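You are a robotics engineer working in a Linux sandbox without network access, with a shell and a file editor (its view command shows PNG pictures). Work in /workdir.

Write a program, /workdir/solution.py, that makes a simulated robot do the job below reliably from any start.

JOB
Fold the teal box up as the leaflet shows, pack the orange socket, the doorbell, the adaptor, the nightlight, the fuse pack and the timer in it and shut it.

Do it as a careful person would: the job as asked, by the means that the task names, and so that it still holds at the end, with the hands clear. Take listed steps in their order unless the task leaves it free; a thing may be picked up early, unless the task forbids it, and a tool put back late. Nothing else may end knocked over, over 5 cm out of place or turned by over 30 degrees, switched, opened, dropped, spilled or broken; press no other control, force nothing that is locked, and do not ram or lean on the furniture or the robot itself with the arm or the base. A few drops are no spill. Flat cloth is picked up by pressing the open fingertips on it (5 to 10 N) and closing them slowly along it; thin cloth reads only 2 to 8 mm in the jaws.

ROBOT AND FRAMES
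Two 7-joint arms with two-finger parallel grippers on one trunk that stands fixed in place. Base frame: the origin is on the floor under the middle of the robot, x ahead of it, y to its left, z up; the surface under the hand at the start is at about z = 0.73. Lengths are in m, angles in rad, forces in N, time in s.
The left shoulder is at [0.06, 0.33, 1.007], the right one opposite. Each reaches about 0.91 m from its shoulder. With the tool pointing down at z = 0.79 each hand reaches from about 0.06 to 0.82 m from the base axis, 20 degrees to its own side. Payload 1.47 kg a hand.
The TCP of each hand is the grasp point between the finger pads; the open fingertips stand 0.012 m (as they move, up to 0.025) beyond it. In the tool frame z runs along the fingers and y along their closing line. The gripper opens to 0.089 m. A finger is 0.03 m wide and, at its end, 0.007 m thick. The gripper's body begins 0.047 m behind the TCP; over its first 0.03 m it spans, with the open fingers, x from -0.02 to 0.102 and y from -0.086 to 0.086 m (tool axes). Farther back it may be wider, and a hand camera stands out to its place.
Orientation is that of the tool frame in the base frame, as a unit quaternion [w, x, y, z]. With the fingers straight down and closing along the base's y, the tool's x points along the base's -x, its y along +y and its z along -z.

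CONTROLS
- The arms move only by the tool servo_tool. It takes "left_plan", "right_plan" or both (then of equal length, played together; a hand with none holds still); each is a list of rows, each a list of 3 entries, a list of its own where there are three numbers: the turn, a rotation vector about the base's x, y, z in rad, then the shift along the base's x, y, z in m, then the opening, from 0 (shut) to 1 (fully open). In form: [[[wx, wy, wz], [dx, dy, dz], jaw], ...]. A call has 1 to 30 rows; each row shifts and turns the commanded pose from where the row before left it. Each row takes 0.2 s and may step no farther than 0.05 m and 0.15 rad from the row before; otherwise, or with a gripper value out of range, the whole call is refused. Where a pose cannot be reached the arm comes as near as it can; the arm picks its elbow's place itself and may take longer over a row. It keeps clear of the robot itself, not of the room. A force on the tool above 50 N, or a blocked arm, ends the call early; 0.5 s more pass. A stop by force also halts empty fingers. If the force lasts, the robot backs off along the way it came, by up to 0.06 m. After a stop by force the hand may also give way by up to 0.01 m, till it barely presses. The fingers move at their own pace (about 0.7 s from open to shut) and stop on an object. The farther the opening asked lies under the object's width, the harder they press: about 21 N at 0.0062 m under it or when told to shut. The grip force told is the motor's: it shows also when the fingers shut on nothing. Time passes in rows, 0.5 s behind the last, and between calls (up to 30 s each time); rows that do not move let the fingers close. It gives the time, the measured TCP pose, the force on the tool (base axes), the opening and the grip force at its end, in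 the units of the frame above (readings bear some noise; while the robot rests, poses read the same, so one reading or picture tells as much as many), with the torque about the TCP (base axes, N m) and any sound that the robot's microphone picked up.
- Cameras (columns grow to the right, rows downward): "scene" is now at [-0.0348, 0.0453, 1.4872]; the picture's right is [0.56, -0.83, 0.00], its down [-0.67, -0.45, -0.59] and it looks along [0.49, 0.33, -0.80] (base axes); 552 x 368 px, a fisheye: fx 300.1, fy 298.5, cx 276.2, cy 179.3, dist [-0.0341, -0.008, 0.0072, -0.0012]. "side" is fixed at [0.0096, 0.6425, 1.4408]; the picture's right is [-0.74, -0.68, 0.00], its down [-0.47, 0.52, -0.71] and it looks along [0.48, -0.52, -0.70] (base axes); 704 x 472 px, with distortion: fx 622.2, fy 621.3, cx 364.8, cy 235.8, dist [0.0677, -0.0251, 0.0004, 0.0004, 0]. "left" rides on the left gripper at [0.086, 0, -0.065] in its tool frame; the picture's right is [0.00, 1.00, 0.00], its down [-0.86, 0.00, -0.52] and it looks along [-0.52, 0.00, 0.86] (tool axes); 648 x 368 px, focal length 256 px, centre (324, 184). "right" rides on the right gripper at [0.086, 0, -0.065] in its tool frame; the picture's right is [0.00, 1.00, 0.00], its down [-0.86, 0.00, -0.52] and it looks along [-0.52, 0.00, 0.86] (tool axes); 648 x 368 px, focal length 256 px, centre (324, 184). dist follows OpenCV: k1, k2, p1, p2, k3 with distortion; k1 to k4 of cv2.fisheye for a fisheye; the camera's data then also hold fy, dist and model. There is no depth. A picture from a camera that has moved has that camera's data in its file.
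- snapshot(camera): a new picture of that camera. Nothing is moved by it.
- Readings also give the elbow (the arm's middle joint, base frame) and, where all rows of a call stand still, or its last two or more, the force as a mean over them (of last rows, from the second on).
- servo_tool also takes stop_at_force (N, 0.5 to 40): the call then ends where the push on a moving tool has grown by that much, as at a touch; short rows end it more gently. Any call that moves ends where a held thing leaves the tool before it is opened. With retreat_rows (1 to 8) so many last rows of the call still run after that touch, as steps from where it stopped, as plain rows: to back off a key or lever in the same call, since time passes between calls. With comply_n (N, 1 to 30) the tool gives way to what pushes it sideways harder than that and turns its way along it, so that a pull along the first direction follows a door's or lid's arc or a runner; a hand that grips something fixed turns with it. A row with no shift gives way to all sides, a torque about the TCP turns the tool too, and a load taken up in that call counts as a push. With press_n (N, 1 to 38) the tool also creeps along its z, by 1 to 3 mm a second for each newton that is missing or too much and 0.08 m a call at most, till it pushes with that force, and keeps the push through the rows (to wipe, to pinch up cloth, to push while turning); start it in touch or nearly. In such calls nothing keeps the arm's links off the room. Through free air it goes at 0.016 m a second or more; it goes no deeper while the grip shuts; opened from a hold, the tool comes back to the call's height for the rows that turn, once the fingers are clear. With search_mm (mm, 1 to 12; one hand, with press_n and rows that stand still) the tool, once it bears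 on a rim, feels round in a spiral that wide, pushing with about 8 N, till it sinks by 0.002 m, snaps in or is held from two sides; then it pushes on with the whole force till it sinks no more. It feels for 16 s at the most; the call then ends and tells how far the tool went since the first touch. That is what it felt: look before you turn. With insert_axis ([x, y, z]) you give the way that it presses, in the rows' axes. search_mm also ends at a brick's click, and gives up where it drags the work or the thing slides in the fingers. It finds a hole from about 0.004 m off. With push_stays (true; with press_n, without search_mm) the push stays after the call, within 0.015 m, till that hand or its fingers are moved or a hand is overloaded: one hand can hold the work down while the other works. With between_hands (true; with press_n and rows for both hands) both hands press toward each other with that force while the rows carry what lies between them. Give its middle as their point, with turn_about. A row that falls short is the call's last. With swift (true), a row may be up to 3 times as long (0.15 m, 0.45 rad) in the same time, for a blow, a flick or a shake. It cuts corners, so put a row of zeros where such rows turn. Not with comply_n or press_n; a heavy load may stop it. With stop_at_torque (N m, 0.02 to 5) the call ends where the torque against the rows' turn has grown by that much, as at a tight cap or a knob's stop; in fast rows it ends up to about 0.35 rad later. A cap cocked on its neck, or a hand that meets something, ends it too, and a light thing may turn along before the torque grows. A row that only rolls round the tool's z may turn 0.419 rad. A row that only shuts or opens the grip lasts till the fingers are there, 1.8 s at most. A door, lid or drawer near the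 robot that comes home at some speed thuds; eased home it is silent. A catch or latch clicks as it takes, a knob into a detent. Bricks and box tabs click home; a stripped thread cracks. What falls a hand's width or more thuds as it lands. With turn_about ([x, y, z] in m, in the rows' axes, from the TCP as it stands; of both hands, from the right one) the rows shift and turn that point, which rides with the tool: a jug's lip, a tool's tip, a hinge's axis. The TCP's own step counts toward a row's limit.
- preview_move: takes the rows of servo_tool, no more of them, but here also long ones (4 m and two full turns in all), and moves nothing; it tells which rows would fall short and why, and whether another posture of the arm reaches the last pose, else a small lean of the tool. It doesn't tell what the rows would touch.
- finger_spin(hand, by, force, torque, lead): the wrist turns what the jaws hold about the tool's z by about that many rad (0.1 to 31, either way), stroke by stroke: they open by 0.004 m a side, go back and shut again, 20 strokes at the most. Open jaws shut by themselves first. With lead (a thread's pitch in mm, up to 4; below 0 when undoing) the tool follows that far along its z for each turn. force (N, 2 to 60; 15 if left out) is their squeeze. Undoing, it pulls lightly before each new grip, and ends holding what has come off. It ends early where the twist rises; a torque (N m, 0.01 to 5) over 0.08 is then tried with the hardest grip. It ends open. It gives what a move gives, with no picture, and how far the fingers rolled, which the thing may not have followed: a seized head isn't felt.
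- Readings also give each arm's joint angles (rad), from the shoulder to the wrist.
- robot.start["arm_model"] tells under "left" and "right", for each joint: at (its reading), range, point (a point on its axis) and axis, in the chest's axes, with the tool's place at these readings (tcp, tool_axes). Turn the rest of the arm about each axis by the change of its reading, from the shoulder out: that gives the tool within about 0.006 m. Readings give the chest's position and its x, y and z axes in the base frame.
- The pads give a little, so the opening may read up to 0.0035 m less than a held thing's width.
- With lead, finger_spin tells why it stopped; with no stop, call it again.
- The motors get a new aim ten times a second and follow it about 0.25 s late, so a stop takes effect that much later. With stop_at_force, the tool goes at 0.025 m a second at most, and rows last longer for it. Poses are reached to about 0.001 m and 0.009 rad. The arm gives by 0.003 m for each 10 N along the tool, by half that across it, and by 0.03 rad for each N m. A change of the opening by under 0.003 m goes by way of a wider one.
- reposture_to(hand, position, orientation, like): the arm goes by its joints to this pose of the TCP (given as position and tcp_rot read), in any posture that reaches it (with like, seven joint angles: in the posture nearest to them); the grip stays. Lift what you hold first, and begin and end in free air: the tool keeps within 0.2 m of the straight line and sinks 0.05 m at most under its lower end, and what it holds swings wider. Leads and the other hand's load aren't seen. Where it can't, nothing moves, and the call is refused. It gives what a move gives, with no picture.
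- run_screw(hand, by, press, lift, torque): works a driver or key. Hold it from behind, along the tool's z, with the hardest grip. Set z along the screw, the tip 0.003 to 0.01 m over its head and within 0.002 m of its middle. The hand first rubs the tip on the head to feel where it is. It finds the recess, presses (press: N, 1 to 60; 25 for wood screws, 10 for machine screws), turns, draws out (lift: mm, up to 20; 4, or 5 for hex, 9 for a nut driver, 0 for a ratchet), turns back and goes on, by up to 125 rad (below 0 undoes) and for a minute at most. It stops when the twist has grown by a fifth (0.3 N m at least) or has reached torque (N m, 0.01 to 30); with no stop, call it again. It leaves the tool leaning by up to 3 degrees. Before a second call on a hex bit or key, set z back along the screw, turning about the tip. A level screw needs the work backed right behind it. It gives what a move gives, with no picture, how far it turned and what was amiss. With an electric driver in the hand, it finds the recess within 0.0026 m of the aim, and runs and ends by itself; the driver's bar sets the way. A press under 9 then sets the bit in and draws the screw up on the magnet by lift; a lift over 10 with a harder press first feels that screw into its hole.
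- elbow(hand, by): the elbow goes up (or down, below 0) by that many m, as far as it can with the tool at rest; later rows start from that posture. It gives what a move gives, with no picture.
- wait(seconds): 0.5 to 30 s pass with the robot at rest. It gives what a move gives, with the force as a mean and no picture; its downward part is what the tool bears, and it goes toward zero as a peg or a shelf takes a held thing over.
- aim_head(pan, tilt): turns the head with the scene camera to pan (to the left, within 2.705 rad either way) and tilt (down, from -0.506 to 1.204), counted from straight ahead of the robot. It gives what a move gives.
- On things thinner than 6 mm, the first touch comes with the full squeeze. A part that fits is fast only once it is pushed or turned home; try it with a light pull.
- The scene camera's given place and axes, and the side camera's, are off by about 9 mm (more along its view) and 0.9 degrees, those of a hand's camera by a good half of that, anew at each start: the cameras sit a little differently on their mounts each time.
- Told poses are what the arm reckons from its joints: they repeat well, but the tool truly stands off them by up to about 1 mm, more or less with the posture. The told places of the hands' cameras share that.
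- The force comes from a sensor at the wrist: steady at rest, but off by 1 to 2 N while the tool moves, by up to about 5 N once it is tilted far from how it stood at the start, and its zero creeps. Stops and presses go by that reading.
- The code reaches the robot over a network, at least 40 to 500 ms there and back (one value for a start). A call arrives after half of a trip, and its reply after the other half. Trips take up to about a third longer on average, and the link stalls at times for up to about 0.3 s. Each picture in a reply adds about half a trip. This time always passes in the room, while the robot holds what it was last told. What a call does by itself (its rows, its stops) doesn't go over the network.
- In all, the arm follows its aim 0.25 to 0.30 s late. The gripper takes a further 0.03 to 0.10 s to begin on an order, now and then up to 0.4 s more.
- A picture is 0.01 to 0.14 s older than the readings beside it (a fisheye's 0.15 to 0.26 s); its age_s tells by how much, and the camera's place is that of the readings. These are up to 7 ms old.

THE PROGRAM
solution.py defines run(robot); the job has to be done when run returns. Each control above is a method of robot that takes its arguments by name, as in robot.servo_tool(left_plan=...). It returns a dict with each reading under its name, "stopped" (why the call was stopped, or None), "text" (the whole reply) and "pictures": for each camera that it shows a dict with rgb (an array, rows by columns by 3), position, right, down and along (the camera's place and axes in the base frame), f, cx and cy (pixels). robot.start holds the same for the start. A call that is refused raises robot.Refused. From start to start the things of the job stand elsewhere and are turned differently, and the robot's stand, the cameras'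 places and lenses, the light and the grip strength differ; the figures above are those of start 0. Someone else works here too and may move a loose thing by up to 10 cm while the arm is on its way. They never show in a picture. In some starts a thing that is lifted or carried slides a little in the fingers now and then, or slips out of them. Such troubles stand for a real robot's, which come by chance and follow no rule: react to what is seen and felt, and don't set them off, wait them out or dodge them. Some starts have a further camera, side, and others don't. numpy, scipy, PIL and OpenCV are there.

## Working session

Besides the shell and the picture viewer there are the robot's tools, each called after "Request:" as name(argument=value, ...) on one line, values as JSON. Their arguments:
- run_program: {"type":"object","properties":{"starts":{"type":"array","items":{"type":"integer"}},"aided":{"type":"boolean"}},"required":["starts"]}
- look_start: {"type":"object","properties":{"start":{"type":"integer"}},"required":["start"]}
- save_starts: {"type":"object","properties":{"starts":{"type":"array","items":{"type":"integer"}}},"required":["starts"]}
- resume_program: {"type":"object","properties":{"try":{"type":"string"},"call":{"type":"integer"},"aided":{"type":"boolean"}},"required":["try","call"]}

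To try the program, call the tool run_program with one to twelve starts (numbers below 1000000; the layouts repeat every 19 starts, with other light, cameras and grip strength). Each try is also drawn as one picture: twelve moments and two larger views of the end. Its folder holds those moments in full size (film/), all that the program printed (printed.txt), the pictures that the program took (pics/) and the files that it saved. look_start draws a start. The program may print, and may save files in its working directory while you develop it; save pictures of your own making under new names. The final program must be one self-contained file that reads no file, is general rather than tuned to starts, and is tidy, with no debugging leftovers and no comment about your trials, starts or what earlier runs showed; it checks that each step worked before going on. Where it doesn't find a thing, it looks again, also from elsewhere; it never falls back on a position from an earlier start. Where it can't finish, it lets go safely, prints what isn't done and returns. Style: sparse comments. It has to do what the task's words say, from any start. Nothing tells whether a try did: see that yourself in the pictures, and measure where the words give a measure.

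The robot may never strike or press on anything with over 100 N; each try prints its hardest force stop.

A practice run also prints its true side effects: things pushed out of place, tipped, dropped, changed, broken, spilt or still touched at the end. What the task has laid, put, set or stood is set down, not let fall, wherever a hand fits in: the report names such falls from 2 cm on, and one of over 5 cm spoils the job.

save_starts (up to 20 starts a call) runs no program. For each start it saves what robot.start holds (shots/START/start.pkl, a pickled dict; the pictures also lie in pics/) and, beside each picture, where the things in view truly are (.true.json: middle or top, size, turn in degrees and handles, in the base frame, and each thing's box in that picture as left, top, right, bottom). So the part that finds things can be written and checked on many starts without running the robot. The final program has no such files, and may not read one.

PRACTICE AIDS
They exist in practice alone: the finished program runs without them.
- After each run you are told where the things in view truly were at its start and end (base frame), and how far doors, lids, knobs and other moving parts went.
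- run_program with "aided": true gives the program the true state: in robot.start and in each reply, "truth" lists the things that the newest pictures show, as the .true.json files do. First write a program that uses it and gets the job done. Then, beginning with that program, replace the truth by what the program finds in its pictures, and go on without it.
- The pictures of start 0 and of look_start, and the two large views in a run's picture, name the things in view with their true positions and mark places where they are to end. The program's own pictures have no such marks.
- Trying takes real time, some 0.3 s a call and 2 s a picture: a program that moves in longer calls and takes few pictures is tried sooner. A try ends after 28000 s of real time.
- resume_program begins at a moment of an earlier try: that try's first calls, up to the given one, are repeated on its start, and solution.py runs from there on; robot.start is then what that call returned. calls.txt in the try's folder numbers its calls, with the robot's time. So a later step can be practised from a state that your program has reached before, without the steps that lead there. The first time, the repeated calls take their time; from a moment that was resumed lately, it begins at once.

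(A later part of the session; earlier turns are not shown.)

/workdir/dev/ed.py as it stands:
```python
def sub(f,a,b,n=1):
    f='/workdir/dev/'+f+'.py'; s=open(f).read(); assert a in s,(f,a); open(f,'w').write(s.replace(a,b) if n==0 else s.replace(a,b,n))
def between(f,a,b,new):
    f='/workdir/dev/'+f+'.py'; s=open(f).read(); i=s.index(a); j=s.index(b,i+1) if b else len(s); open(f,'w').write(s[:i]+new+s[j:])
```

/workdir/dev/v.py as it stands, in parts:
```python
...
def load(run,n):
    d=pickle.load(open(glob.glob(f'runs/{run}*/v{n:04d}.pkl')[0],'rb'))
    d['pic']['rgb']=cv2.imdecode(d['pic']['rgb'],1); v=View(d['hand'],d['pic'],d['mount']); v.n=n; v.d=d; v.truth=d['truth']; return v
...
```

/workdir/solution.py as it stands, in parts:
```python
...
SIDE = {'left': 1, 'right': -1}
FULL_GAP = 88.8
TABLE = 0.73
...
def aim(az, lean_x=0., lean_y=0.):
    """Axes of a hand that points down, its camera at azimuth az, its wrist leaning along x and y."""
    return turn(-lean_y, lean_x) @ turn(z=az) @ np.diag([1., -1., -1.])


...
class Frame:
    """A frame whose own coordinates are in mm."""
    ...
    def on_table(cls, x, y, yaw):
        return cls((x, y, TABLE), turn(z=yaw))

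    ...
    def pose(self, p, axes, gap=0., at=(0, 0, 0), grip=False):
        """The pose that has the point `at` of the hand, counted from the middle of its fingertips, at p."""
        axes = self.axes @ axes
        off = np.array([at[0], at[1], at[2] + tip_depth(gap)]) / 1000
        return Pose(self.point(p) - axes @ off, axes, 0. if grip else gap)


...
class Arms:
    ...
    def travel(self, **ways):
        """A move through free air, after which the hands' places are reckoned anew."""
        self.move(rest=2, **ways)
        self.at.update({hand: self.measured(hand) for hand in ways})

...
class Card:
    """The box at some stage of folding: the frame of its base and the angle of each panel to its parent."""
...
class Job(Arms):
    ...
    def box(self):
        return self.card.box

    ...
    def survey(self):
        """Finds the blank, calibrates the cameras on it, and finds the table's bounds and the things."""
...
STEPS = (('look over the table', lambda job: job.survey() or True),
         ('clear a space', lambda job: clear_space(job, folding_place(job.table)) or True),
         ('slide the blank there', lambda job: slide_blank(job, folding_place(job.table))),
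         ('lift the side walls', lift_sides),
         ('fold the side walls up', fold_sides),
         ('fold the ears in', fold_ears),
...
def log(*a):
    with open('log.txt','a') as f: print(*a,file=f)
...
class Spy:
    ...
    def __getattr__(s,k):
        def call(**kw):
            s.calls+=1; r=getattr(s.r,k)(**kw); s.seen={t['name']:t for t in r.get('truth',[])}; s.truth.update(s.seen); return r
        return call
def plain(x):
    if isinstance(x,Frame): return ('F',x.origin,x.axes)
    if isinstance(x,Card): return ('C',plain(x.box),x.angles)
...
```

```bash
cd /workdir && ls runs/043_start21 | grep -v '^[vm][0-9]' | tr '\n' ' '; tail -n 3 runs/043_start21/calls.txt | cut -c1-300; for s in 19 20 21 23 24 25 27 29 32 34 35; do grep '^   table' runs/043_start$s/log.txt | sed 's/{.*}//' ; done; python3 - <<'EOF'
import pickle,numpy as np
np.set_printoptions(precision=3,suppress=True)
s=pickle.load(open('shots/0/start.pkl','rb'))
for h in ('left','right'):
    print(h,s['arm_model'][h])
EOF
```

```text
calls.txt film film.png log.txt pics printed.txt solution.py state0.pkl state1.pkl state2.pkl state3.pkl state4.pkl state5.pkl state6.pkl state7.pkl state8.pkl 225 530.2 s snapshot
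226 530.5 s snapshot
227 530.7 s snapshot
   table 0.205 [418.8 689.6] [811. 290. 730.]  [360.5  39.  730. ] -6.3880725963697635
   table 0.205 [-77.  628.5] [623.5  65.  730. ]  [466.3 -61.1 730. ] 0.31960995062844944
   table 0.345 [-67.9 792.3] [794. -25. 730.]  [ 483.6 -192.2  730. ] -0.9494519375811903
   table 0.345 [-146.   792.8] [773.8 130.  730. ]  [ 538.9 -126.2  730. ] -33.369712587946054
   table 0.3 [234.  806.8] [830.2 100.  730. ]  [ 459.6 -226.4  730. ] 32.261582675919065
   table 0.2 [264.8 651.7] [678.2 100.  730. ]  [ 382.2 -166.9  730. ] -1.5424231540755806
   table 0.295 [-121.4  659.3] [645.3 115.  730. ]  [ 485.5 -100.3  730. ] 5.015859883699561
   table 0.295 [ 31.9 781. ] [786.7 180.  730. ]  [ 501.9 -128.1  730. ] -6.550214025941179
   table 0.245 [-228.  604.] [616.6 -55.  730. ]  [ 409.4 -158.4  730. ] 22.82865698782846
   table 0.205 [-154.2  604.9] [582.6 145.  730. ]  [343.1 -41.9 730. ] -9.647724197847896
   table 0.205 [-158.7  621.3] [603.1 115.  730. ]  [403.1  21.8 730. ] 25.807595535674228
left {'at': [-0.78348, -0.26459, 0.4023, 2.16526, 0.10908, 1.2233, 2.71119], 'range': [[-3.05433, 3.05433], [-2.02458, 2.05949], [-3.05433, 3.05433], [-0.05236, 3.15905], [-3.05433, 3.05433], [-1.65806, 3.10669], [-3.05433, 3.05433]], 'point': [[0.06, 0.33, 0.0], [0.06, 0.33, 0.0], [0.0057, 0.2759, 0.2828], [0.0533, 0.2943, 0.2954], [0.3731, 0.4321, 0.251], [0.3731, 0.4321, 0.251], [0.4421, 0.4639, 0.154]], 'axis': [[0.0, 0.0, -1.0], [-0.7058, 0.7085, 0.0], [0.1853, 0.1846, -0.9652], [-0.3817, 0.9186, 0.1024], [-0.854, -0.3929, 0.3411], [-0.4179, 0.9085, 0.0001], [0.0005, 0.0001, 1.0]], 'slides': [False, False, False, False, False, False, False], 'tcp': [0.4421, 0.4639, 0.0042], 'tool_axes': [[-1.0, -0.0007, 0.0005], [-0.0007, 1.0, -0.0001], [-0.0005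, -0.0001, -1.0]]}
right {'at': [0.74211, 0.34051, 0.08884, 1.46049, -0.03019, 1.34233, -2.30977], 'range': [[-3.05433, 3.05433], [-2.02458, 2.05949], [-3.05433, 3.05433], [-0.05236, 3.15905], [-3.05433, 3.05433], [-1.65806, 3.10669], [-3.05433, 3.05433]], 'point': [[0.06, -0.33, 0.0], [0.06, -0.33, 0.0], [0.1321, -0.2639, 0.2762], [0.1653, -0.2271, 0.2587], [0.4033, 0.0311, 0.2565], [0.4033, 0.0311, 0.2565], [0.4545, 0.0873, 0.1594]], 'axis': [[0.0, 0.0, 1.0], [-0.6758, 0.7371, 0.0], [0.2462, 0.2257, 0.9426], [-0.7348, 0.6777, 0.0296], [0.6554, 0.7205, -0.2268], [-0.7397, 0.6729, 0.0001], [-0.0003, -0.0001, -1.0]], 'slides': [False, False, False, False, False, False, False], 'tcp': [0.4544, 0.0872, 0.0096], 'tool_axes': [[-1.0, -0.0008, 0.0003], [-0.0008, 1.0, -0.0001], [-0.0003, -0.0001, -1.0]]}
```

```bash
cd /workdir && for s in 20 25 27 34; do echo "## $s"; grep -E '^==|^   (fit|LOST|NOT)|\|\| [^t]' runs/043_start$s/log.txt | cut -c1-190 | grep -v '^== [0-9]'; done
```

```text
## 20
   fit 54 [419.7   1.2] 0.1 sup((287), 353) 0s  err [-0.3  2.2] 0.1 
   fit 72 [418.4   1.9] 0.5 sup((260), 275) 1s  err [-0.6  1.9] 0.5 ls=19/19 rs=18/18
   fit 79 [418.7   2.4] 0.5 sup((175), 199) 1s  err [-0.3  1.4] 0.5 ls=82/82 rs=81/81
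   fit 88 [418.6   2. ] 0.8 sup((194), 222) 1s  err [-0.4  2. ] -0.2 lfe=76/76
   fit 97 [419.1   2.4] 1.2 sup((225), 266) 1s  err [-0.9  1.4] 0.2 rfe=78/78
   fit 107 [418.9   2.5] 1.4 sup((239), 278) 1s  err [-0.   1.5] 0.4 lbe=96/96
   fit 117 [419.    3.9] 1.6 sup((262), 297) 1s  err [0.  1.9] 0.6 rbe=95/96
[140 377] fold_front:1067 |l [ 0.7 70.9 78.1] e[0. 0. 0.] F[ 0.   0.  -0.3] g0.0 || heard: click, click || touch
   fit 143 [419.1   2.6] 1.5 sup((382), 408) 0s  err [0.1 0.6] -0.5 fw=91/90
   fit 158 [419.5   2.6] 1.4 sup((483), 550) 1s  err [-0.5 -0.4] 0.4 bw=44/44 l=7/7
   fit 186 [419.    2.6] 1.5 sup((473), 543) 1s  err [ 0.  -0.4] 0.5 llw=55/55 rlw=55/55
   fit 199 [419.6   2.5] 1.7 sup((477), 550) 1s  err [-0.4 -0.5] -0.3 lf=50/61
   fit 209 [379.4  -0.1] 90.4 sup((554), 589) 0s  err [-0.1 -0.4] 0.4 
   fit 220 [378.3   0.7] 90.8 sup((285), 352) 0s  err [0.7 0.7] 0.8 
   fit 230 [378.4   1.2] 90.4 sup((301), 379) 0s nightlight off [ 0. -1.] z0.743 0  err [1.2 0.6] 0.4 llw=51/55 lbe=96/90
   fit 241 [378.8   2.1] 90.1 sup((321), 377) 0s nightlight off [ 0. -1.] z0.743 0  err [2.1 0.2] 0.1 
   fit 251 [378.9   1.6] 90.5 sup((383), 476) 0s orange socket off [-1.  -2.5] z0.743 -1  err [1.6 0.1] 0.5 rbe=96/88
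   fit 263 [380.8   0.6] 90.3 sup((281), 337) 0s orange socket off [-1.  -2.5] z0.743 -1  err [ 0.6 -1.8] 0.3 
   fit 270 [379.7   0.7] 90.4 sup((333), 378) 0s doorbell off [-0.  -1.5] z0.743 1  err [ 0.7 -0.7] 0.4 
   fit 282 [378.    0.5] 90.4 sup((292), 351) 0s doorbell off [-0.  -1.5] z0.743 1  err [0.5 1. ] 0.4 
   fit 289 [379.4   0.5] 90.4 sup((309), 362) 0s fuse pack off [-0.   2.5] z0.743 1  err [ 0.5 -0.4] 0.4 
   fit 301 [379.1  -1. ] 90.3 sup((250), 300) 0s fuse pack off [-0.   2.5] z0.743 1  err [-1.  -0.1] 0.3 
   fit 308 [379.2  -1. ] 90.3 sup((289), 351) 0s adaptor off [ 0. -1.] z0.743 0  err [-1.  -0.2] 0.3 
   fit 319 [379.3  -1. ] 90.5 sup((342), 427) 0s adaptor off [ 0. -1.] z0.743 0  err [-1.  -0.3] 0.5 
   fit 326 [379.1  -0.8] 90.5 sup((377), 459) 0s timer off [0. 0.] z0.743 0  err [-0.8 -0.1] 0.5 
   fit 339 [373.5  -2.6] 90.5 sup((436), 513) 1s  err [-0.6 -0.5] 0.5 l=64/64
   fit 355 [375.9  -2.5] 90.1 sup((449), 531) 1s  err [-0.5 -0.9] 0.1 l=92/92
== END 356 974.7
## 25
   fit 100 [444.1  -2. ] 0.1 sup((285), 360) 0s  err [ 0.1 -2. ] 0.1 
   fit 118 [442.8  -1.7] 0.6 sup((270), 290) 1s  err [-0.2 -1.7] -0.4 ls=18/18 rs=19/19
   fit 125 [443.  -2.] 0.5 sup((184), 198) 1s  err [-0. -2.] 0.5 ls=82/82 rs=81/81
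   fit 134 [443.3  -2.3] 0.7 sup((199), 225) 1s  err [ 0.3 -2.3] -0.3 lfe=78/77
   fit 143 [442.7  -2.1] 1.2 sup((223), 252) 1s  err [-0.3 -2.1] 0.2 rfe=76/75
   fit 153 [444.3  -1.3] 1.2 sup((245), 277) 1s  err [ 0.2 -1.3] 0.2 lbe=96/94
   fit 163 [445.6   0.1] 1.7 sup((265), 313) 1s  err [-0.4 -1.8] 0.7 rbe=101/98
   fit 189 [446.4  -2.5] 1.8 sup((384), 405) 0s  err [ 0.4 -1.5] -0.2 fw=91/90 wt=82/70 iw=97/108
   fit 204 [446.8  -2.6] 1.6 sup((461), 509) 1s  err [ 0.7 -1.6] -0.4 bw=45/45 l=7/7
   fit 232 [445.6  -3.1] 1.3 sup((487), 526) 1s  err [ 0.5 -1.1] 0.3 llw=56/55 rlw=56/56
   fit 245 [445.1  -3.4] 0.8 sup((546), 594) 1s  err [ 1.1 -0.4] -0.2 lf=63/60
   fit 255 [371.9  -1.5] 89.9 sup((544), 592) 0s  err [0.5 0.1] -0.1 
   fit 266 [372.1  -2.5] 89.9 sup((369), 442) 0s  err [-0.5 -0.1] -0.1 
   fit 276 [372.3  -2.2] 89.7 sup((409), 475) 0s nightlight off [-4. -2.] z0.743 0  err [-0.2 -0.3] -0.3 lbe=93/88
   fit 287 [372.2  -1.8] 89.7 sup((346), 405) 0s nightlight off [-4. -2.] z0.743 0  err [ 0.2 -0.2] -0.3 
   fit 297 [372.   -2.3] 89.9 sup((390), 472) 0s orange socket off [ 2.  -2.5] z0.743 -1  err [-0.3  0. ] -0.1 rbe=98/89
   fit 309 [372.6  -1.9] 89.9 sup((296), 338) 0s orange socket off [ 2.  -2.5] z0.743 -1  err [ 0.1 -0.6] -0.1 
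   fit 316 [372.5  -1.6] 89.9 sup((364), 405) 0s doorbell off [-0.  -3.5] z0.743 0  err [ 0.4 -0.5] -0.1 
   fit 327 [371.7  -1.8] 89.9 sup((287), 337) 0s doorbell off [-0.  -3.5] z0.743 0  err [0.2 0.3] -0.1 
   fit 334 [371.7  -1.8] 89.9 sup((309), 352) 0s fuse pack off [ 1.  -1.5] z0.743 0  err [0.2 0.3] -0.1 
   fit 345 [372.1  -2.1] 89.9 sup((234), 306) 0s fuse pack off [ 1.  -1.5] z0.743 0  err [-0.1 -0.1] -0.1 
   fit 352 [373.6  -2.4] 90.3 sup((280), 344) 0s adaptor off [-1. -2.] z0.743 0  err [-0.4 -0.6] 0.3 
   fit 363 [372.8  -2.3] 90.4 sup((253), 338) 0s adaptor off [-1. -2.] z0.743 0  err [-0.3  0.2] 0.4 
   fit 370 [372.7  -2.8] 90.5 sup((297), 351) 0s timer off [2.  0.2] z0.743 1  err [-0.8  0.3] 0.5 
   fit 383 [371.6  -2.6] 89.5 sup((421), 476) 1s  err [-0.6 -0.6] -0.5 l=65/66 rbe=85/90
   fit 399 [370.8  -1.3] 90.0 sup((425), 504) 1s  err [-0.3 -0.8] 0.0 l=93/93
== END 400 888.9
## 27
   fit 66 [444.4   2.4] 0.0 sup((246), 316) 0s  err [-1.6  2.4] 0.0 
   fit 84 [442.6   1.9] 0.5 sup((212), 222) 0s  err [-1.4  2.9] 0.5 ls=19/19 rs=19/19
   fit 91 [442.5   2. ] 0.6 sup((159), 173) 1s  err [-1.4  3.1] -0.4 ls=81/81 rs=81/81
   fit 100 [442.3   1.5] 0.9 sup((185), 212) 1s  err [-1.6  2.6] -0.1 lfe=77/77
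   fit 109 [442.7   2.5] 1.3 sup((209), 246) 1s  err [-1.3  2.5] 0.3 rfe=78/77
   fit 119 [442.6   3.7] 1.1 sup((228), 274) 1s  err [-0.3  2.7] 0.1 lbe=93/96
   fit 129 [442.2   2.6] 1.0 sup((242), 293) 1s  err [-0.8  0.6] 0.0 rbe=94/95
[152 368] fold_front:1067 |l [-0.  70.9 77.2] e[0. 0. 0.] F[-0.6  0.5  0.3] g0.0 || heard: click, click || touch
   fit 155 [442.    1.9] 1.3 sup((387), 415) 0s  err [-0.  -0.1] 0.3 fw=92/90
   fit 170 [442.    2.5] 1.7 sup((482), 557) 1s  err [-1.1 -0.4] -0.3 bw=44/44 l=7/7
   fit 198 [441.3   2.7] 1.7 sup((490), 564) 1s  err [-0.7 -0.3] 0.7 llw=56/55 rlw=55/55
   fit 211 [441.2   2.2] 1.5 sup((451), 630) 1s  err [-0.8 -0.8] 0.5 l=13/6 lf=74/60
   fit 221 [379.1   0.6] 89.9 sup((587), 622) 0s  err [-0.4 -0.1] -0.1 
   fit 232 [377.7   2.4] 90.4 sup((277), 344) 0s  err [1.4 1.3] 0.4 
   fit 242 [378.3   2.7] 89.8 sup((290), 370) 0s nightlight off [-6.  -0.4] z0.743 -4  err [1.7 0.7] -0.2 llw=52/55 lbe=96/90
   fit 253 [377.7   4.2] 89.8 sup((316), 365) 0s nightlight off [-6.  -0.4] z0.743 -4  err [3.2 1.3] -0.2 
   fit 263 [377.9   3.7] 90.1 sup((381), 465) 0s orange socket off [-3.  -1.5] z0.743 0  err [2.7 1.1] 0.1 rbe=94/90
   fit 274 [380.6   1.9] 90.1 sup((271), 327) 0s orange socket off [-3.  -1.5] z0.743 0  err [ 0.9 -1.6] 0.1 
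   fit 281 [378.8   2.4] 90.0 sup((339), 380) 0s doorbell off [1.  1.5] z0.743 0  err [1.4 0.2] 0.0 
   fit 292 [376.7   2. ] 90.6 sup((247), 338) 0s doorbell off [1.  1.5] z0.743 0  err [1.  2.3] 0.6 
   fit 299 [377.4   1.6] 90.2 sup((295), 390) 0s fuse pack off [ 1.  -4.5] z0.743 0  err [0.6 1.6] 0.2 
   fit 310 [378.7   0.9] 89.9 sup((246), 293) 0s fuse pack off [ 1.  -4.5] z0.743 0  err [-0.1  0.3] -0.1 
   fit 317 [378.7   0.2] 90.0 sup((287), 339) 0s adaptor off [ 2. -0.] z0.743 0  err [-0.8  0.3] -0.0 
   fit 328 [378.2   2. ] 90.6 sup((230), 330) 0s adaptor off [ 2. -0.] z0.743 0  err [1.  0.8] 0.6 
   fit 335 [378.2   2.8] 90.3 sup((283), 337) 0s timer off [-2.   1.2] z0.743 1  err [1.8 0.8] 0.3 llw=46/55
   fit 348 [375.7   2.4] 90.8 sup((443), 529) 1s  err [-0.6 -0.7] -0.2 l=64/65
   fit 363 [377.1   2.9] 90.7 sup((434), 486) 1s  err [-0.1 -0.1] -0.3 l=93/93
== END 364 906.6
## 34
   fit 103 [380.6   1.3] -0.3 sup((256), 334) 0s  err [-0.4  2.3] -0.3 
   fit 121 [379.1   0.9] -0.5 sup((237), 261) 1s  err [0.1 1.9] -0.5 ls=17/17 rs=21/21
   fit 128 [378.7   0.8] -0.3 sup((172), 184) 1s  err [-0.3  1.8] -0.3 ls=82/82 rs=82/82
   fit 137 [378.7  -0.1] -0.5 sup((199), 221) 1s  err [-0.3  1.9] -0.5 lfe=75/75
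   fit 146 [378.2  -0.5] -0.6 sup((214), 247) 1s  err [-0.8  1.5] 0.4 rfe=77/77
   fit 156 [377.    0.2] -0.7 sup((234), 274) 1s  err [-1.   2.2] 0.3 lbe=95/98
   fit 166 [376.8   0.6] -1.1 sup((262), 288) 1s  err [-0.2  1.6] -0.1 rbe=93/95
[189 468] fold_front:1067 |l [ 0.9 71.1 78.7] e[0. 0. 0.] F[-0.1 -0.2  0. ] g0.0 || heard: click, click || touch
   fit 192 [376.6  -1.4] -1.2 sup((379), 433) 0s  err [0.6 0.6] -0.2 fw=92/90
   fit 207 [376.   -1.4] -1.0 sup((418), 519) 1s  err [ 0.  -0.4] -0.0 bw=44/44 l=8/7
   fit 235 [374.5  -1.6] -1.2 sup((432), 529) 1s  err [-0.5 -0.6] -0.2 llw=56/55 rlw=56/56
   fit 248 [374.   -3.2] -1.5 sup((451), 567) 1s  err [ 0.  -1.2] -0.5 l=16/7 lf=46/61
   fit 258 [344.8   0.4] 90.1 sup((519), 564) 0s  err [0.4 0.2] 0.1 
   fit 269 [344.6  -0.5] 90.1 sup((240), 341) 0s  err [-0.5  0.4] 0.1 
   fit 279 [344.6  -0.4] 90.3 sup((253), 371) 0s nightlight off [-6.   0.3] z0.743 -2  err [-0.4  0.4] 0.3 lbe=98/91
   fit 290 [345.1  -1.1] 89.9 sup((264), 313) 0s nightlight off [-6.   0.3] z0.743 -2  err [-1.1 -0.1] -0.1 
   fit 300 [345.3  -1.5] 90.2 sup((292), 365) 0s orange socket off [1.  0.5] z0.743 0  err [-1.5 -0.3] 0.2 rbe=95/91
   fit 311 [345.3  -0.9] 89.9 sup((200), 298) 0s orange socket off [1.  0.5] z0.743 0  err [-0.9 -0.3] -0.1 
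   fit 318 [345.   -0.5] 89.9 sup((247), 336) 0s doorbell off [-1.  -3.5] z0.743 0  err [-0.5  0. ] -0.1 
   fit 329 [345.4  -0.4] 89.7 sup((229), 359) 0s doorbell off [-1.  -3.5] z0.743 0  err [-0.4 -0.4] -0.3 
   fit 336 [343.1  -0.4] 89.7 sup((291), 401) 0s fuse pack off [-1.  -2.5] z0.743 0  err [-0.4  1.9] -0.3 
   fit 347 [344.9   3.9] 90.1 sup((285), 386) 0s fuse pack off [-1.  -2.5] z0.743 0  err [3.9 0.1] 0.1 bw=35/40
   fit 354 [344.8   1.5] 90.3 sup((337), 444) 0s adaptor off [-5.  1.] z0.743 0  err [1.5 0.2] 0.3 rlw=59/55
   fit 365 [345.1  -3.3] 90.1 sup((331), 416) 0s adaptor off [-5.  1.] z0.743 0  err [-3.3 -0.1] 0.1 
   fit 372 [344.7  -2.1] 90.2 sup((372), 450) 0s timer off [ 4.  -0.2] z0.743 -1  err [-2.1  0.3] 0.2 
   fit 386 [340.9   0.9] 90.8 sup((411), 510) 1s  err [-0.1 -0.9] -0.2 l=65/66
[394 985] tuck_flap:1255 |l [  1.3  62.3 128.5] e[0. 0. 0.] F[-0.  -0.1 -0.1] g0.0 || left hand out of reach, approached as far as the arm can: row 6 (row 6: the arm would meet the other arm
== FAILED Failed('the left hand cannot reach its place')
```

```bash
cd /workdir && python3 - <<'EOF'
exec(open('dev/ed.py').read())
sub('dbg',"s.calls+=1; r=getattr(s.r,k)(**kw); s.seen=","""s.calls+=1; r=getattr(s.r,k)(**kw)
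            if k!='snapshot':
                with open('trace.pkl','ab') as f: pickle.dump((s.calls,k,kw,{a:b for a,b in r.items() if a not in ('pictures','truth')}),f)
            s.seen=""")
sub('dbg',"""g{s.gap(h):.1f}\"""","""g{s.gap(h):.1f} J{np.degrees(st[h+'_joint angles']).round().astype(int)}\"""")
EOF
cat > dev/ghost.py <<'EOF'

class Ghost(Dbg):
    def move(s,**k):
        k.pop('stop_at_force',0); k['step']=max(k.get('step',40),25); k['rest']=0
        try: return super().move(**k)
        except Failed as e: log('   SHORT')
    def gap(s,h): return 9
    def force(s,h): return s.box.axes[:,0]*SIDE[h]*13 if s.card else np.zeros(3)
    def wait(s,t): pass
    def measure(s,*a): return s.card.angles
def run(robot):
    global TABLE
    job=Ghost(robot)
    try:
        job.survey(); TABLE+=0.04
        job.card=Card(Frame.on_table(*job.box.origin[:2],job.box.yaw))
        for k,(name,step) in enumerate(STEPS):
            log('==',k,name)
            if k not in (0,1,11): step(job)
            if k==11: job.travel(right=job.box.pose((-270, 20, 200), aim(180), FULL_GAP),left=job.box.pose((250, 20, 150), aim(0)))
    except Exception as e: log('== FAILED',traceback.format_exc())
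EOF
python3 -c "
import pickle; s=pickle.load(open('shots/0/start.pkl','rb')); print(list(s))"
dev/mk && cat dev/ghost.py >> solution.py
```

```text
['stopped', 'text', 'time_s', 'left_position', 'left_tcp_rot', 'left_ft_force', 'left_torque', 'left_finger_gap', 'left_gripper_force', 'left_joint angles', 'left_elbow', 'right_position', 'right_tcp_rot', 'right_ft_force', 'right_torque', 'right_finger_gap', 'right_gripper_force', 'right_joint angles', 'right_elbow', 'chest position', 'chest axes', 'head pan, tilt', 'pictures', 'arm_model']
```

Request:
run_program(starts=[21,32,34,31], aided=true)

```text
start 21: the program ran to its end; ended at 404 s after 161 calls; force stops 0; side effects: none; picture: runs/044_start21/film.png
truly, at the start (base frame, m): teal box middle [0.483, -0.193, 0.731], turned 179.0 degrees; orange socket middle [0.496, 0.066, 0.74], turned -170.0 degrees; teal box inside top [0.483, -0.195, 0.733], turned 179.0 degrees; doorbell middle [0.564, 0.179, 0.74], turned 115.0 degrees; adaptor middle [0.726, 0.12, 0.74], turned 20.0 degrees; nightlight middle [0.711, -0.037, 0.74], turned -155.0 degrees; fuse pack middle [0.386, 0.167, 0.74], turned 161.0 degrees; timer middle [0.611, 0.03, 0.74], turned -99.0 degrees; teal box front wall middle [0.484, -0.094, 0.731], turned to -0.0 degrees (shut 90.0, open 0.0); teal box wall top middle [0.485, -0.066, 0.731], turned to -0.0 degrees (shut 90.0, open 0.0); teal box right side middle [0.367, -0.191, 0.731], turned to 0.0 degrees (shut 90.0, open 0.0); teal box right front ear middle [0.368, -0.091, 0.731], turned to -0.0 degrees (shut 90.0, open 0.0); teal box back wall middle [0.481, -0.292, 0.731], turned to -0.0 degrees (shut 90.0, open 0.0); teal box inner wall middle [0.485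, -0.039, 0.731], turned to -0.0 degrees (shut 90.0, open 0.0); teal box left side middle [0.599, -0.195, 0.731], turned to 0.0 degrees (shut 90.0, open 0.0); teal box left front ear middle [0.6, -0.095, 0.731], turned to -0.0 degrees (shut 90.0, open 0.0)
truly, at the end (base frame, m): teal box middle [0.483, -0.193, 0.731], turned 179.0 degrees; orange socket middle [0.496, 0.066, 0.74], turned -170.0 degrees; teal box inside top [0.483, -0.195, 0.733], turned 179.0 degrees; doorbell middle [0.564, 0.179, 0.74], turned 115.0 degrees; adaptor middle [0.726, 0.12, 0.74], turned 20.0 degrees; nightlight middle [0.711, -0.037, 0.74], turned -155.0 degrees; fuse pack middle [0.386, 0.167, 0.74], turned 161.0 degrees; timer middle [0.697, 0.035, 0.74], turned -99.0 degrees; teal box right side middle [0.367, -0.191, 0.731], turned to 0.0 degrees (shut 90.0, open 0.0); teal box right front ear middle [0.368, -0.091, 0.731], turned to -0.0 degrees (shut 90.0, open 0.0); teal box front wall middle [0.484, -0.094, 0.731], turned to -0.0 degrees (shut 90.0, open 0.0); teal box wall top middle [0.485, -0.066, 0.731], turned to -0.0 degrees (shut 90.0, open 0.0); teal box right back ear middle [0.365, -0.289, 0.731], turned to 0.0 degrees (shut 90.0, open 0.0); teal box back wall middle [0.481, -0.292, 0.731], turned to -0.0 degrees (shut 90.0, open 0.0); teal box inner wall middle [0.485, -0.039, 0.731], turned to -0.0 degrees (shut 90.0, open 0.0); teal box left side middle [0.599, -0.195, 0.731], turned to 0.0 degrees (shut 90.0, open 0.0)
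truly, parts that move: teal box front wall turns from 90 (shut) to 0 (open) degrees: -0 at the start, -0 to -0 on the way, -0 at the end; teal box wall top turns from 90 (shut) to 0 (open) degrees: -0 at the start, -0 to -0 on the way, -0 at the end; teal box right side turns from 90 (shut) to 0 (open) degrees: 0 at the start, 0 to 0 on the way, 0 at the end; teal box right front ear turns from 90 (shut) to 0 (open) degrees: -0 at the start, -0 to -0 on the way, -0 at the end; teal box back wall turns from 90 (shut) to 0 (open) degrees: -0 at the start, -0 to -0 on the way, -0 at the end; teal box inner wall turns from 90 (shut) to 0 (open) degrees: -0 at the start, -0 to -0 on the way, -0 at the end; teal box left side turns from 90 (shut) to 0 (open) degrees: 0 at the start, 0 to 0 on the way, 0 at the end; teal box left front ear turns from 90 (shut) to 0 (open) degrees: -0 at the start, -0 to -0 on the way, -0 at the end

start 32: the program ran to its end; ended at 340 s after 158 calls; force stops 0; side effects: none; picture: runs/044_start32/film.png
truly, at the start (base frame, m): teal box middle [0.41, -0.159, 0.732], turned -157.0 degrees; orange socket middle [0.334, 0.068, 0.74], turned -52.0 degrees; teal box inside top [0.411, -0.16, 0.733], turned -157.0 degrees; doorbell middle [0.49, 0.074, 0.74], turned -61.0 degrees; adaptor middle [0.481, 0.16, 0.74], turned -17.0 degrees; nightlight middle [0.54, 0.254, 0.74], turned -79.0 degrees; fuse pack middle [0.382, 0.199, 0.74], turned 5.0 degrees; timer middle [0.576, 0.052, 0.74], turned 31.0 degrees; teal box left side middle [0.517, -0.114, 0.732], turned to -0.0 degrees (shut 90.0, open 0.0); teal box front wall middle [0.372, -0.068, 0.732], turned to -0.0 degrees (shut 90.0, open 0.0); teal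 box back wall middle [0.448, -0.25, 0.732], turned to -0.1 degrees (shut 90.0, open 0.0); teal box left front ear middle [0.479, -0.022, 0.732], turned to -0.0 degrees (shut 90.0, open 0.0); teal box wall top middle [0.361, -0.042, 0.732], turned to 0.0 degrees (shut 90.0, open 0.0); teal box left back ear middle [0.555, -0.205, 0.732], turned to -0.0 degrees (shut 90.0, open 0.0); teal box inner wall middle [0.351, -0.017, 0.732], turned to 0.0 degrees (shut 90.0, open 0.0); teal box right side middle [0.303, -0.203, 0.732], turned to -0.0 degrees (shut 90.0, open 0.0)
truly, at the end (base frame, m): teal box middle [0.41, -0.159, 0.732], turned -157.0 degrees; orange socket middle [0.334, 0.068, 0.74], turned -52.0 degrees; teal box inside top [0.411, -0.16, 0.733], turned -157.0 degrees; doorbell middle [0.49, 0.074, 0.74], turned -61.0 degrees; adaptor middle [0.481, 0.16, 0.74], turned -17.0 degrees; nightlight middle [0.54, 0.254, 0.74], turned -79.0 degrees; fuse pack middle [0.382, 0.199, 0.74], turned 5.0 degrees; timer middle [0.576, 0.052, 0.74], turned 31.0 degrees; teal box inner wall middle [0.351, -0.017, 0.732], turned to 0.0 degrees (shut 90.0, open 0.0); teal box wall top middle [0.361, -0.042, 0.732], turned to 0.0 degrees (shut 90.0, open 0.0); teal box front wall middle [0.372, -0.068, 0.732], turned to -0.0 degrees (shut 90.0, open 0.0); teal box right front ear middle [0.264, -0.111, 0.732], turned to -0.0 degrees (shut 90.0, open 0.0); teal box left front ear middle [0.479, -0.022, 0.732], turned to -0.0 degrees (shut 90.0, open 0.0); teal box right back ear middle [0.341, -0.294, 0.732], turned to -0.0 degrees (shut 90.0, open 0.0); teal box right side middle [0.303, -0.203, 0.732], turned to -0.0 degrees (shut 90.0, open 0.0); teal box back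 wall middle [0.448, -0.25, 0.732], turned to -0.1 degrees (shut 90.0, open 0.0)
truly, parts that move: teal box left side turns from 90 (shut) to 0 (open) degrees: -0 at the start, -0 to -0 on the way, -0 at the end; teal box front wall turns from 90 (shut) to 0 (open) degrees: -0 at the start, -0 to -0 on the way, -0 at the end; teal box back wall turns from 90 (shut) to 0 (open) degrees: -0.1 at the start, -0.1 to -0.1 on the way, -0.1 at the end; teal box left front ear turns from 90 (shut) to 0 (open) degrees: -0 at the start, -0 to -0 on the way, -0 at the end; teal box wall top turns from 90 (shut) to 0 (open) degrees: 0 at the start, 0 to 0 on the way, 0 at the end; teal box left back ear turns from 90 (shut) to 0 (open) degrees: -0 at the start, -0 to -0 on the way, -0 at the end; teal box inner wall turns from 90 (shut) to 0 (open) degrees: 0 at the start, 0 to 0 on the way, 0 at the end; teal box right side turns from 90 (shut) to 0 (open) degrees: -0 at the start, -0 to -0 on the way, -0 at the end

start 34: the program ran to its end; ended at 441 s after 163 calls; force stops 0; side effects: none; picture: runs/044_start34/film.png
truly, at the start (base frame, m): teal box middle [0.343, -0.042, 0.731], turned 170.0 degrees; orange socket middle [0.301, 0.166, 0.743], turned 61.0 degrees; teal box inside top [0.343, -0.043, 0.733], turned 170.0 degrees; doorbell middle [0.36, 0.364, 0.74], turned -77.0 degrees; adaptor middle [0.226, 0.138, 0.74], turned -162.0 degrees; nightlight middle [0.5, 0.165, 0.74], turned -63.0 degrees; fuse pack middle [0.417, 0.244, 0.74], turned -154.0 degrees; timer middle [0.624, 0.219, 0.74], turned 176.0 degrees; teal box left front ear middle [0.474, 0.038, 0.732], turned to -0.0 degrees (shut 90.0, open 0.0); teal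 box left side middle [0.457, -0.061, 0.732], turned to -0.0 degrees (shut 90.0, open 0.0); teal box front wall middle [0.359, 0.056, 0.732], turned to 0.0 degrees (shut 90.0, open 0.0); box leaflet middle [0.706, -0.06, 0.863], turned -81.0 degrees; teal box wall top middle [0.364, 0.083, 0.732], turned to -0.0 degrees (shut 90.0, open 0.0); teal box inner wall middle [0.368, 0.11, 0.731], turned to -0.0 degrees (shut 90.0, open 0.0); teal box left back ear middle [0.441, -0.158, 0.731], turned to 0.0 degrees (shut 90.0, open 0.0); teal box back wall middle [0.326, -0.139, 0.731], turned to -0.0 degrees (shut 90.0, open 0.0)
truly, at the end (base frame, m): teal box middle [0.343, -0.042, 0.731], turned 170.0 degrees; orange socket middle [0.301, 0.166, 0.743], turned 61.0 degrees; teal box inside top [0.343, -0.043, 0.733], turned 170.0 degrees; doorbell middle [0.36, 0.364, 0.74], turned -77.0 degrees; adaptor middle [0.226, 0.138, 0.74], turned -162.0 degrees; nightlight middle [0.5, 0.165, 0.74], turned -63.0 degrees; fuse pack middle [0.417, 0.244, 0.74], turned -154.0 degrees; timer middle [0.624, 0.219, 0.74], turned 176.0 degrees; teal box back wall middle [0.326, -0.139, 0.731], turned to -0.0 degrees (shut 90.0, open 0.0); teal box inner wall middle [0.368, 0.11, 0.731], turned to -0.0 degrees (shut 90.0, open 0.0); teal box lid middle [0.311, -0.231, 0.731], turned to 0.0 degrees (shut 90.0, open 0.0); teal box wall top middle [0.364, 0.083, 0.732], turned to -0.0 degrees (shut 90.0, open 0.0); teal box left back ear middle [0.441, -0.158, 0.731], turned to 0.0 degrees (shut 90.0, open 0.0); teal box left lid wing middle [0.415, -0.252, 0.731], turned to 0.0 degrees (shut 90.0, open 0.0); teal box front wall middle [0.359, 0.056, 0.732], turned to 0.0 degrees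 (shut 90.0, open 0.0); teal box right front ear middle [0.245, 0.076, 0.731], turned to -0.0 degrees (shut 90.0, open 0.0)
truly, parts that move: teal box left front ear turns from 90 (shut) to 0 (open) degrees: -0 at the start, -0 to -0 on the way, -0 at the end; teal box left side turns from 90 (shut) to 0 (open) degrees: -0 at the start, -0 to -0 on the way, -0 at the end; teal box front wall turns from 90 (shut) to 0 (open) degrees: 0 at the start, 0 to 0 on the way, 0 at the end; teal box wall top turns from 90 (shut) to 0 (open) degrees: -0 at the start, -0 to -0 on the way, -0 at the end; teal box inner wall turns from 90 (shut) to 0 (open) degrees: -0 at the start, -0 to -0 on the way, -0 at the end; teal box left back ear turns from 90 (shut) to 0 (open) degrees: 0 at the start, 0 to 0 on the way, 0 at the end; teal box back wall turns from 90 (shut) to 0 (open) degrees: -0 at the start, -0 to -0 on the way, -0 at the end; teal box left lid wing turns from 90 (shut) to 0 (open) degrees: 0 at the start, 0 to 0 on the way, 0 at the end

start 31: the program ran to its end; ended at 228 s after 155 calls; force stops 0; side effects: none; picture: runs/044_start31/film.png
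truly, at the start (base frame, m): teal box middle [0.525, -0.052, 0.731], turned -143.0 degrees; orange socket middle [0.406, 0.305, 0.74], turned 152.0 degrees; teal box inside top [0.526, -0.054, 0.733], turned -143.0 degrees; doorbell middle [0.426, 0.188, 0.74], turned 75.0 degrees; adaptor middle [0.531, 0.188, 0.74], turned -94.0 degrees; nightlight middle [0.677, 0.277, 0.74], turned 83.0 degrees; fuse pack middle [0.506, 0.318, 0.74], turned -30.0 degrees; timer middle [0.634, 0.158, 0.74], turned -35.0 degrees; teal box front wall middle [0.465, 0.026, 0.731], turned to -0.0 degrees (shut 90.0, open 0.0); teal box right side middle [0.432, -0.123, 0.731], turned to 0.0 degrees (shut 90.0, open 0.0); teal box right front ear middle [0.372, -0.044, 0.731], turned to -0.0 degrees (shut 90.0, open 0.0); teal box wall top middle [0.448, 0.048, 0.731], turned to -0.0 degrees (shut 90.0, open 0.0); teal box inner wall middle [0.431, 0.07, 0.731], turned to -0.0 degrees (shut 90.0, open 0.0); teal box back wall middle [0.585, -0.131, 0.731], turned to -0.0 degrees (shut 90.0, open 0.0); teal box right back ear middle [0.492, -0.201, 0.731], turned to 0.0 degrees (shut 90.0, open 0.0); teal box left side middle [0.617, 0.018, 0.731], turned to 0.0 degrees (shut 90.0, open 0.0)
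truly, at the end (base frame, m): teal box middle [0.525, -0.052, 0.731], turned -143.0 degrees; orange socket middle [0.406, 0.305, 0.74], turned 152.0 degrees; teal box inside top [0.526, -0.054, 0.733], turned -143.0 degrees; doorbell middle [0.426, 0.188, 0.74], turned 75.0 degrees; adaptor middle [0.531, 0.188, 0.74], turned -94.0 degrees; nightlight middle [0.677, 0.277, 0.74], turned 83.0 degrees; fuse pack middle [0.506, 0.318, 0.74], turned -30.0 degrees; timer middle [0.634, 0.158, 0.74], turned -35.0 degrees; teal box right side middle [0.432, -0.123, 0.731], turned to 0.0 degrees (shut 90.0, open 0.0); teal box right front ear middle [0.372, -0.044, 0.731], turned to -0.0 degrees (shut 90.0, open 0.0); teal box right back ear middle [0.492, -0.201, 0.731], turned to 0.0 degrees (shut 90.0, open 0.0); teal box inner wall middle [0.431, 0.07, 0.731], turned to -0.0 degrees (shut 90.0, open 0.0); teal box wall top middle [0.448, 0.048, 0.731], turned to -0.0 degrees (shut 90.0, open 0.0); teal box front wall middle [0.465, 0.026, 0.731], turned to -0.0 degrees (shut 90.0, open 0.0); teal box back wall middle [0.585, -0.131, 0.731], turned to -0.0 degrees (shut 90.0, open 0.0); teal box left front ear middle [0.556, 0.098, 0.731], turned to -0.0 degrees (shut 90.0, open 0.0)
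truly, parts that move: teal box front wall turns from 90 (shut) to 0 (open) degrees: -0 at the start, -0 to -0 on the way, -0 at the end; teal box right side turns from 90 (shut) to 0 (open) degrees: 0 at the start, 0 to 0 on the way, 0 at the end; teal box right front ear turns from 90 (shut) to 0 (open) degrees: -0 at the start, -0 to -0 on the way, -0 at the end; teal box wall top turns from 90 (shut) to 0 (open) degrees: -0 at the start, -0 to -0 on the way, -0 at the end; teal box inner wall turns from 90 (shut) to 0 (open) degrees: -0 at the start, -0 to -0 on the way, -0 at the end; teal box back wall turns from 90 (shut) to 0 (open) degrees: -0 at the start, -0 to -0 on the way, -0 at the end; teal box right back ear turns from 90 (shut) to 0 (open) degrees: 0 at the start, 0 to 0 on the way, 0 at the end; teal box left side turns from 90 (shut) to 0 (open) degrees: 0 at the start, 0 to 0 on the way, 0 at the end
```

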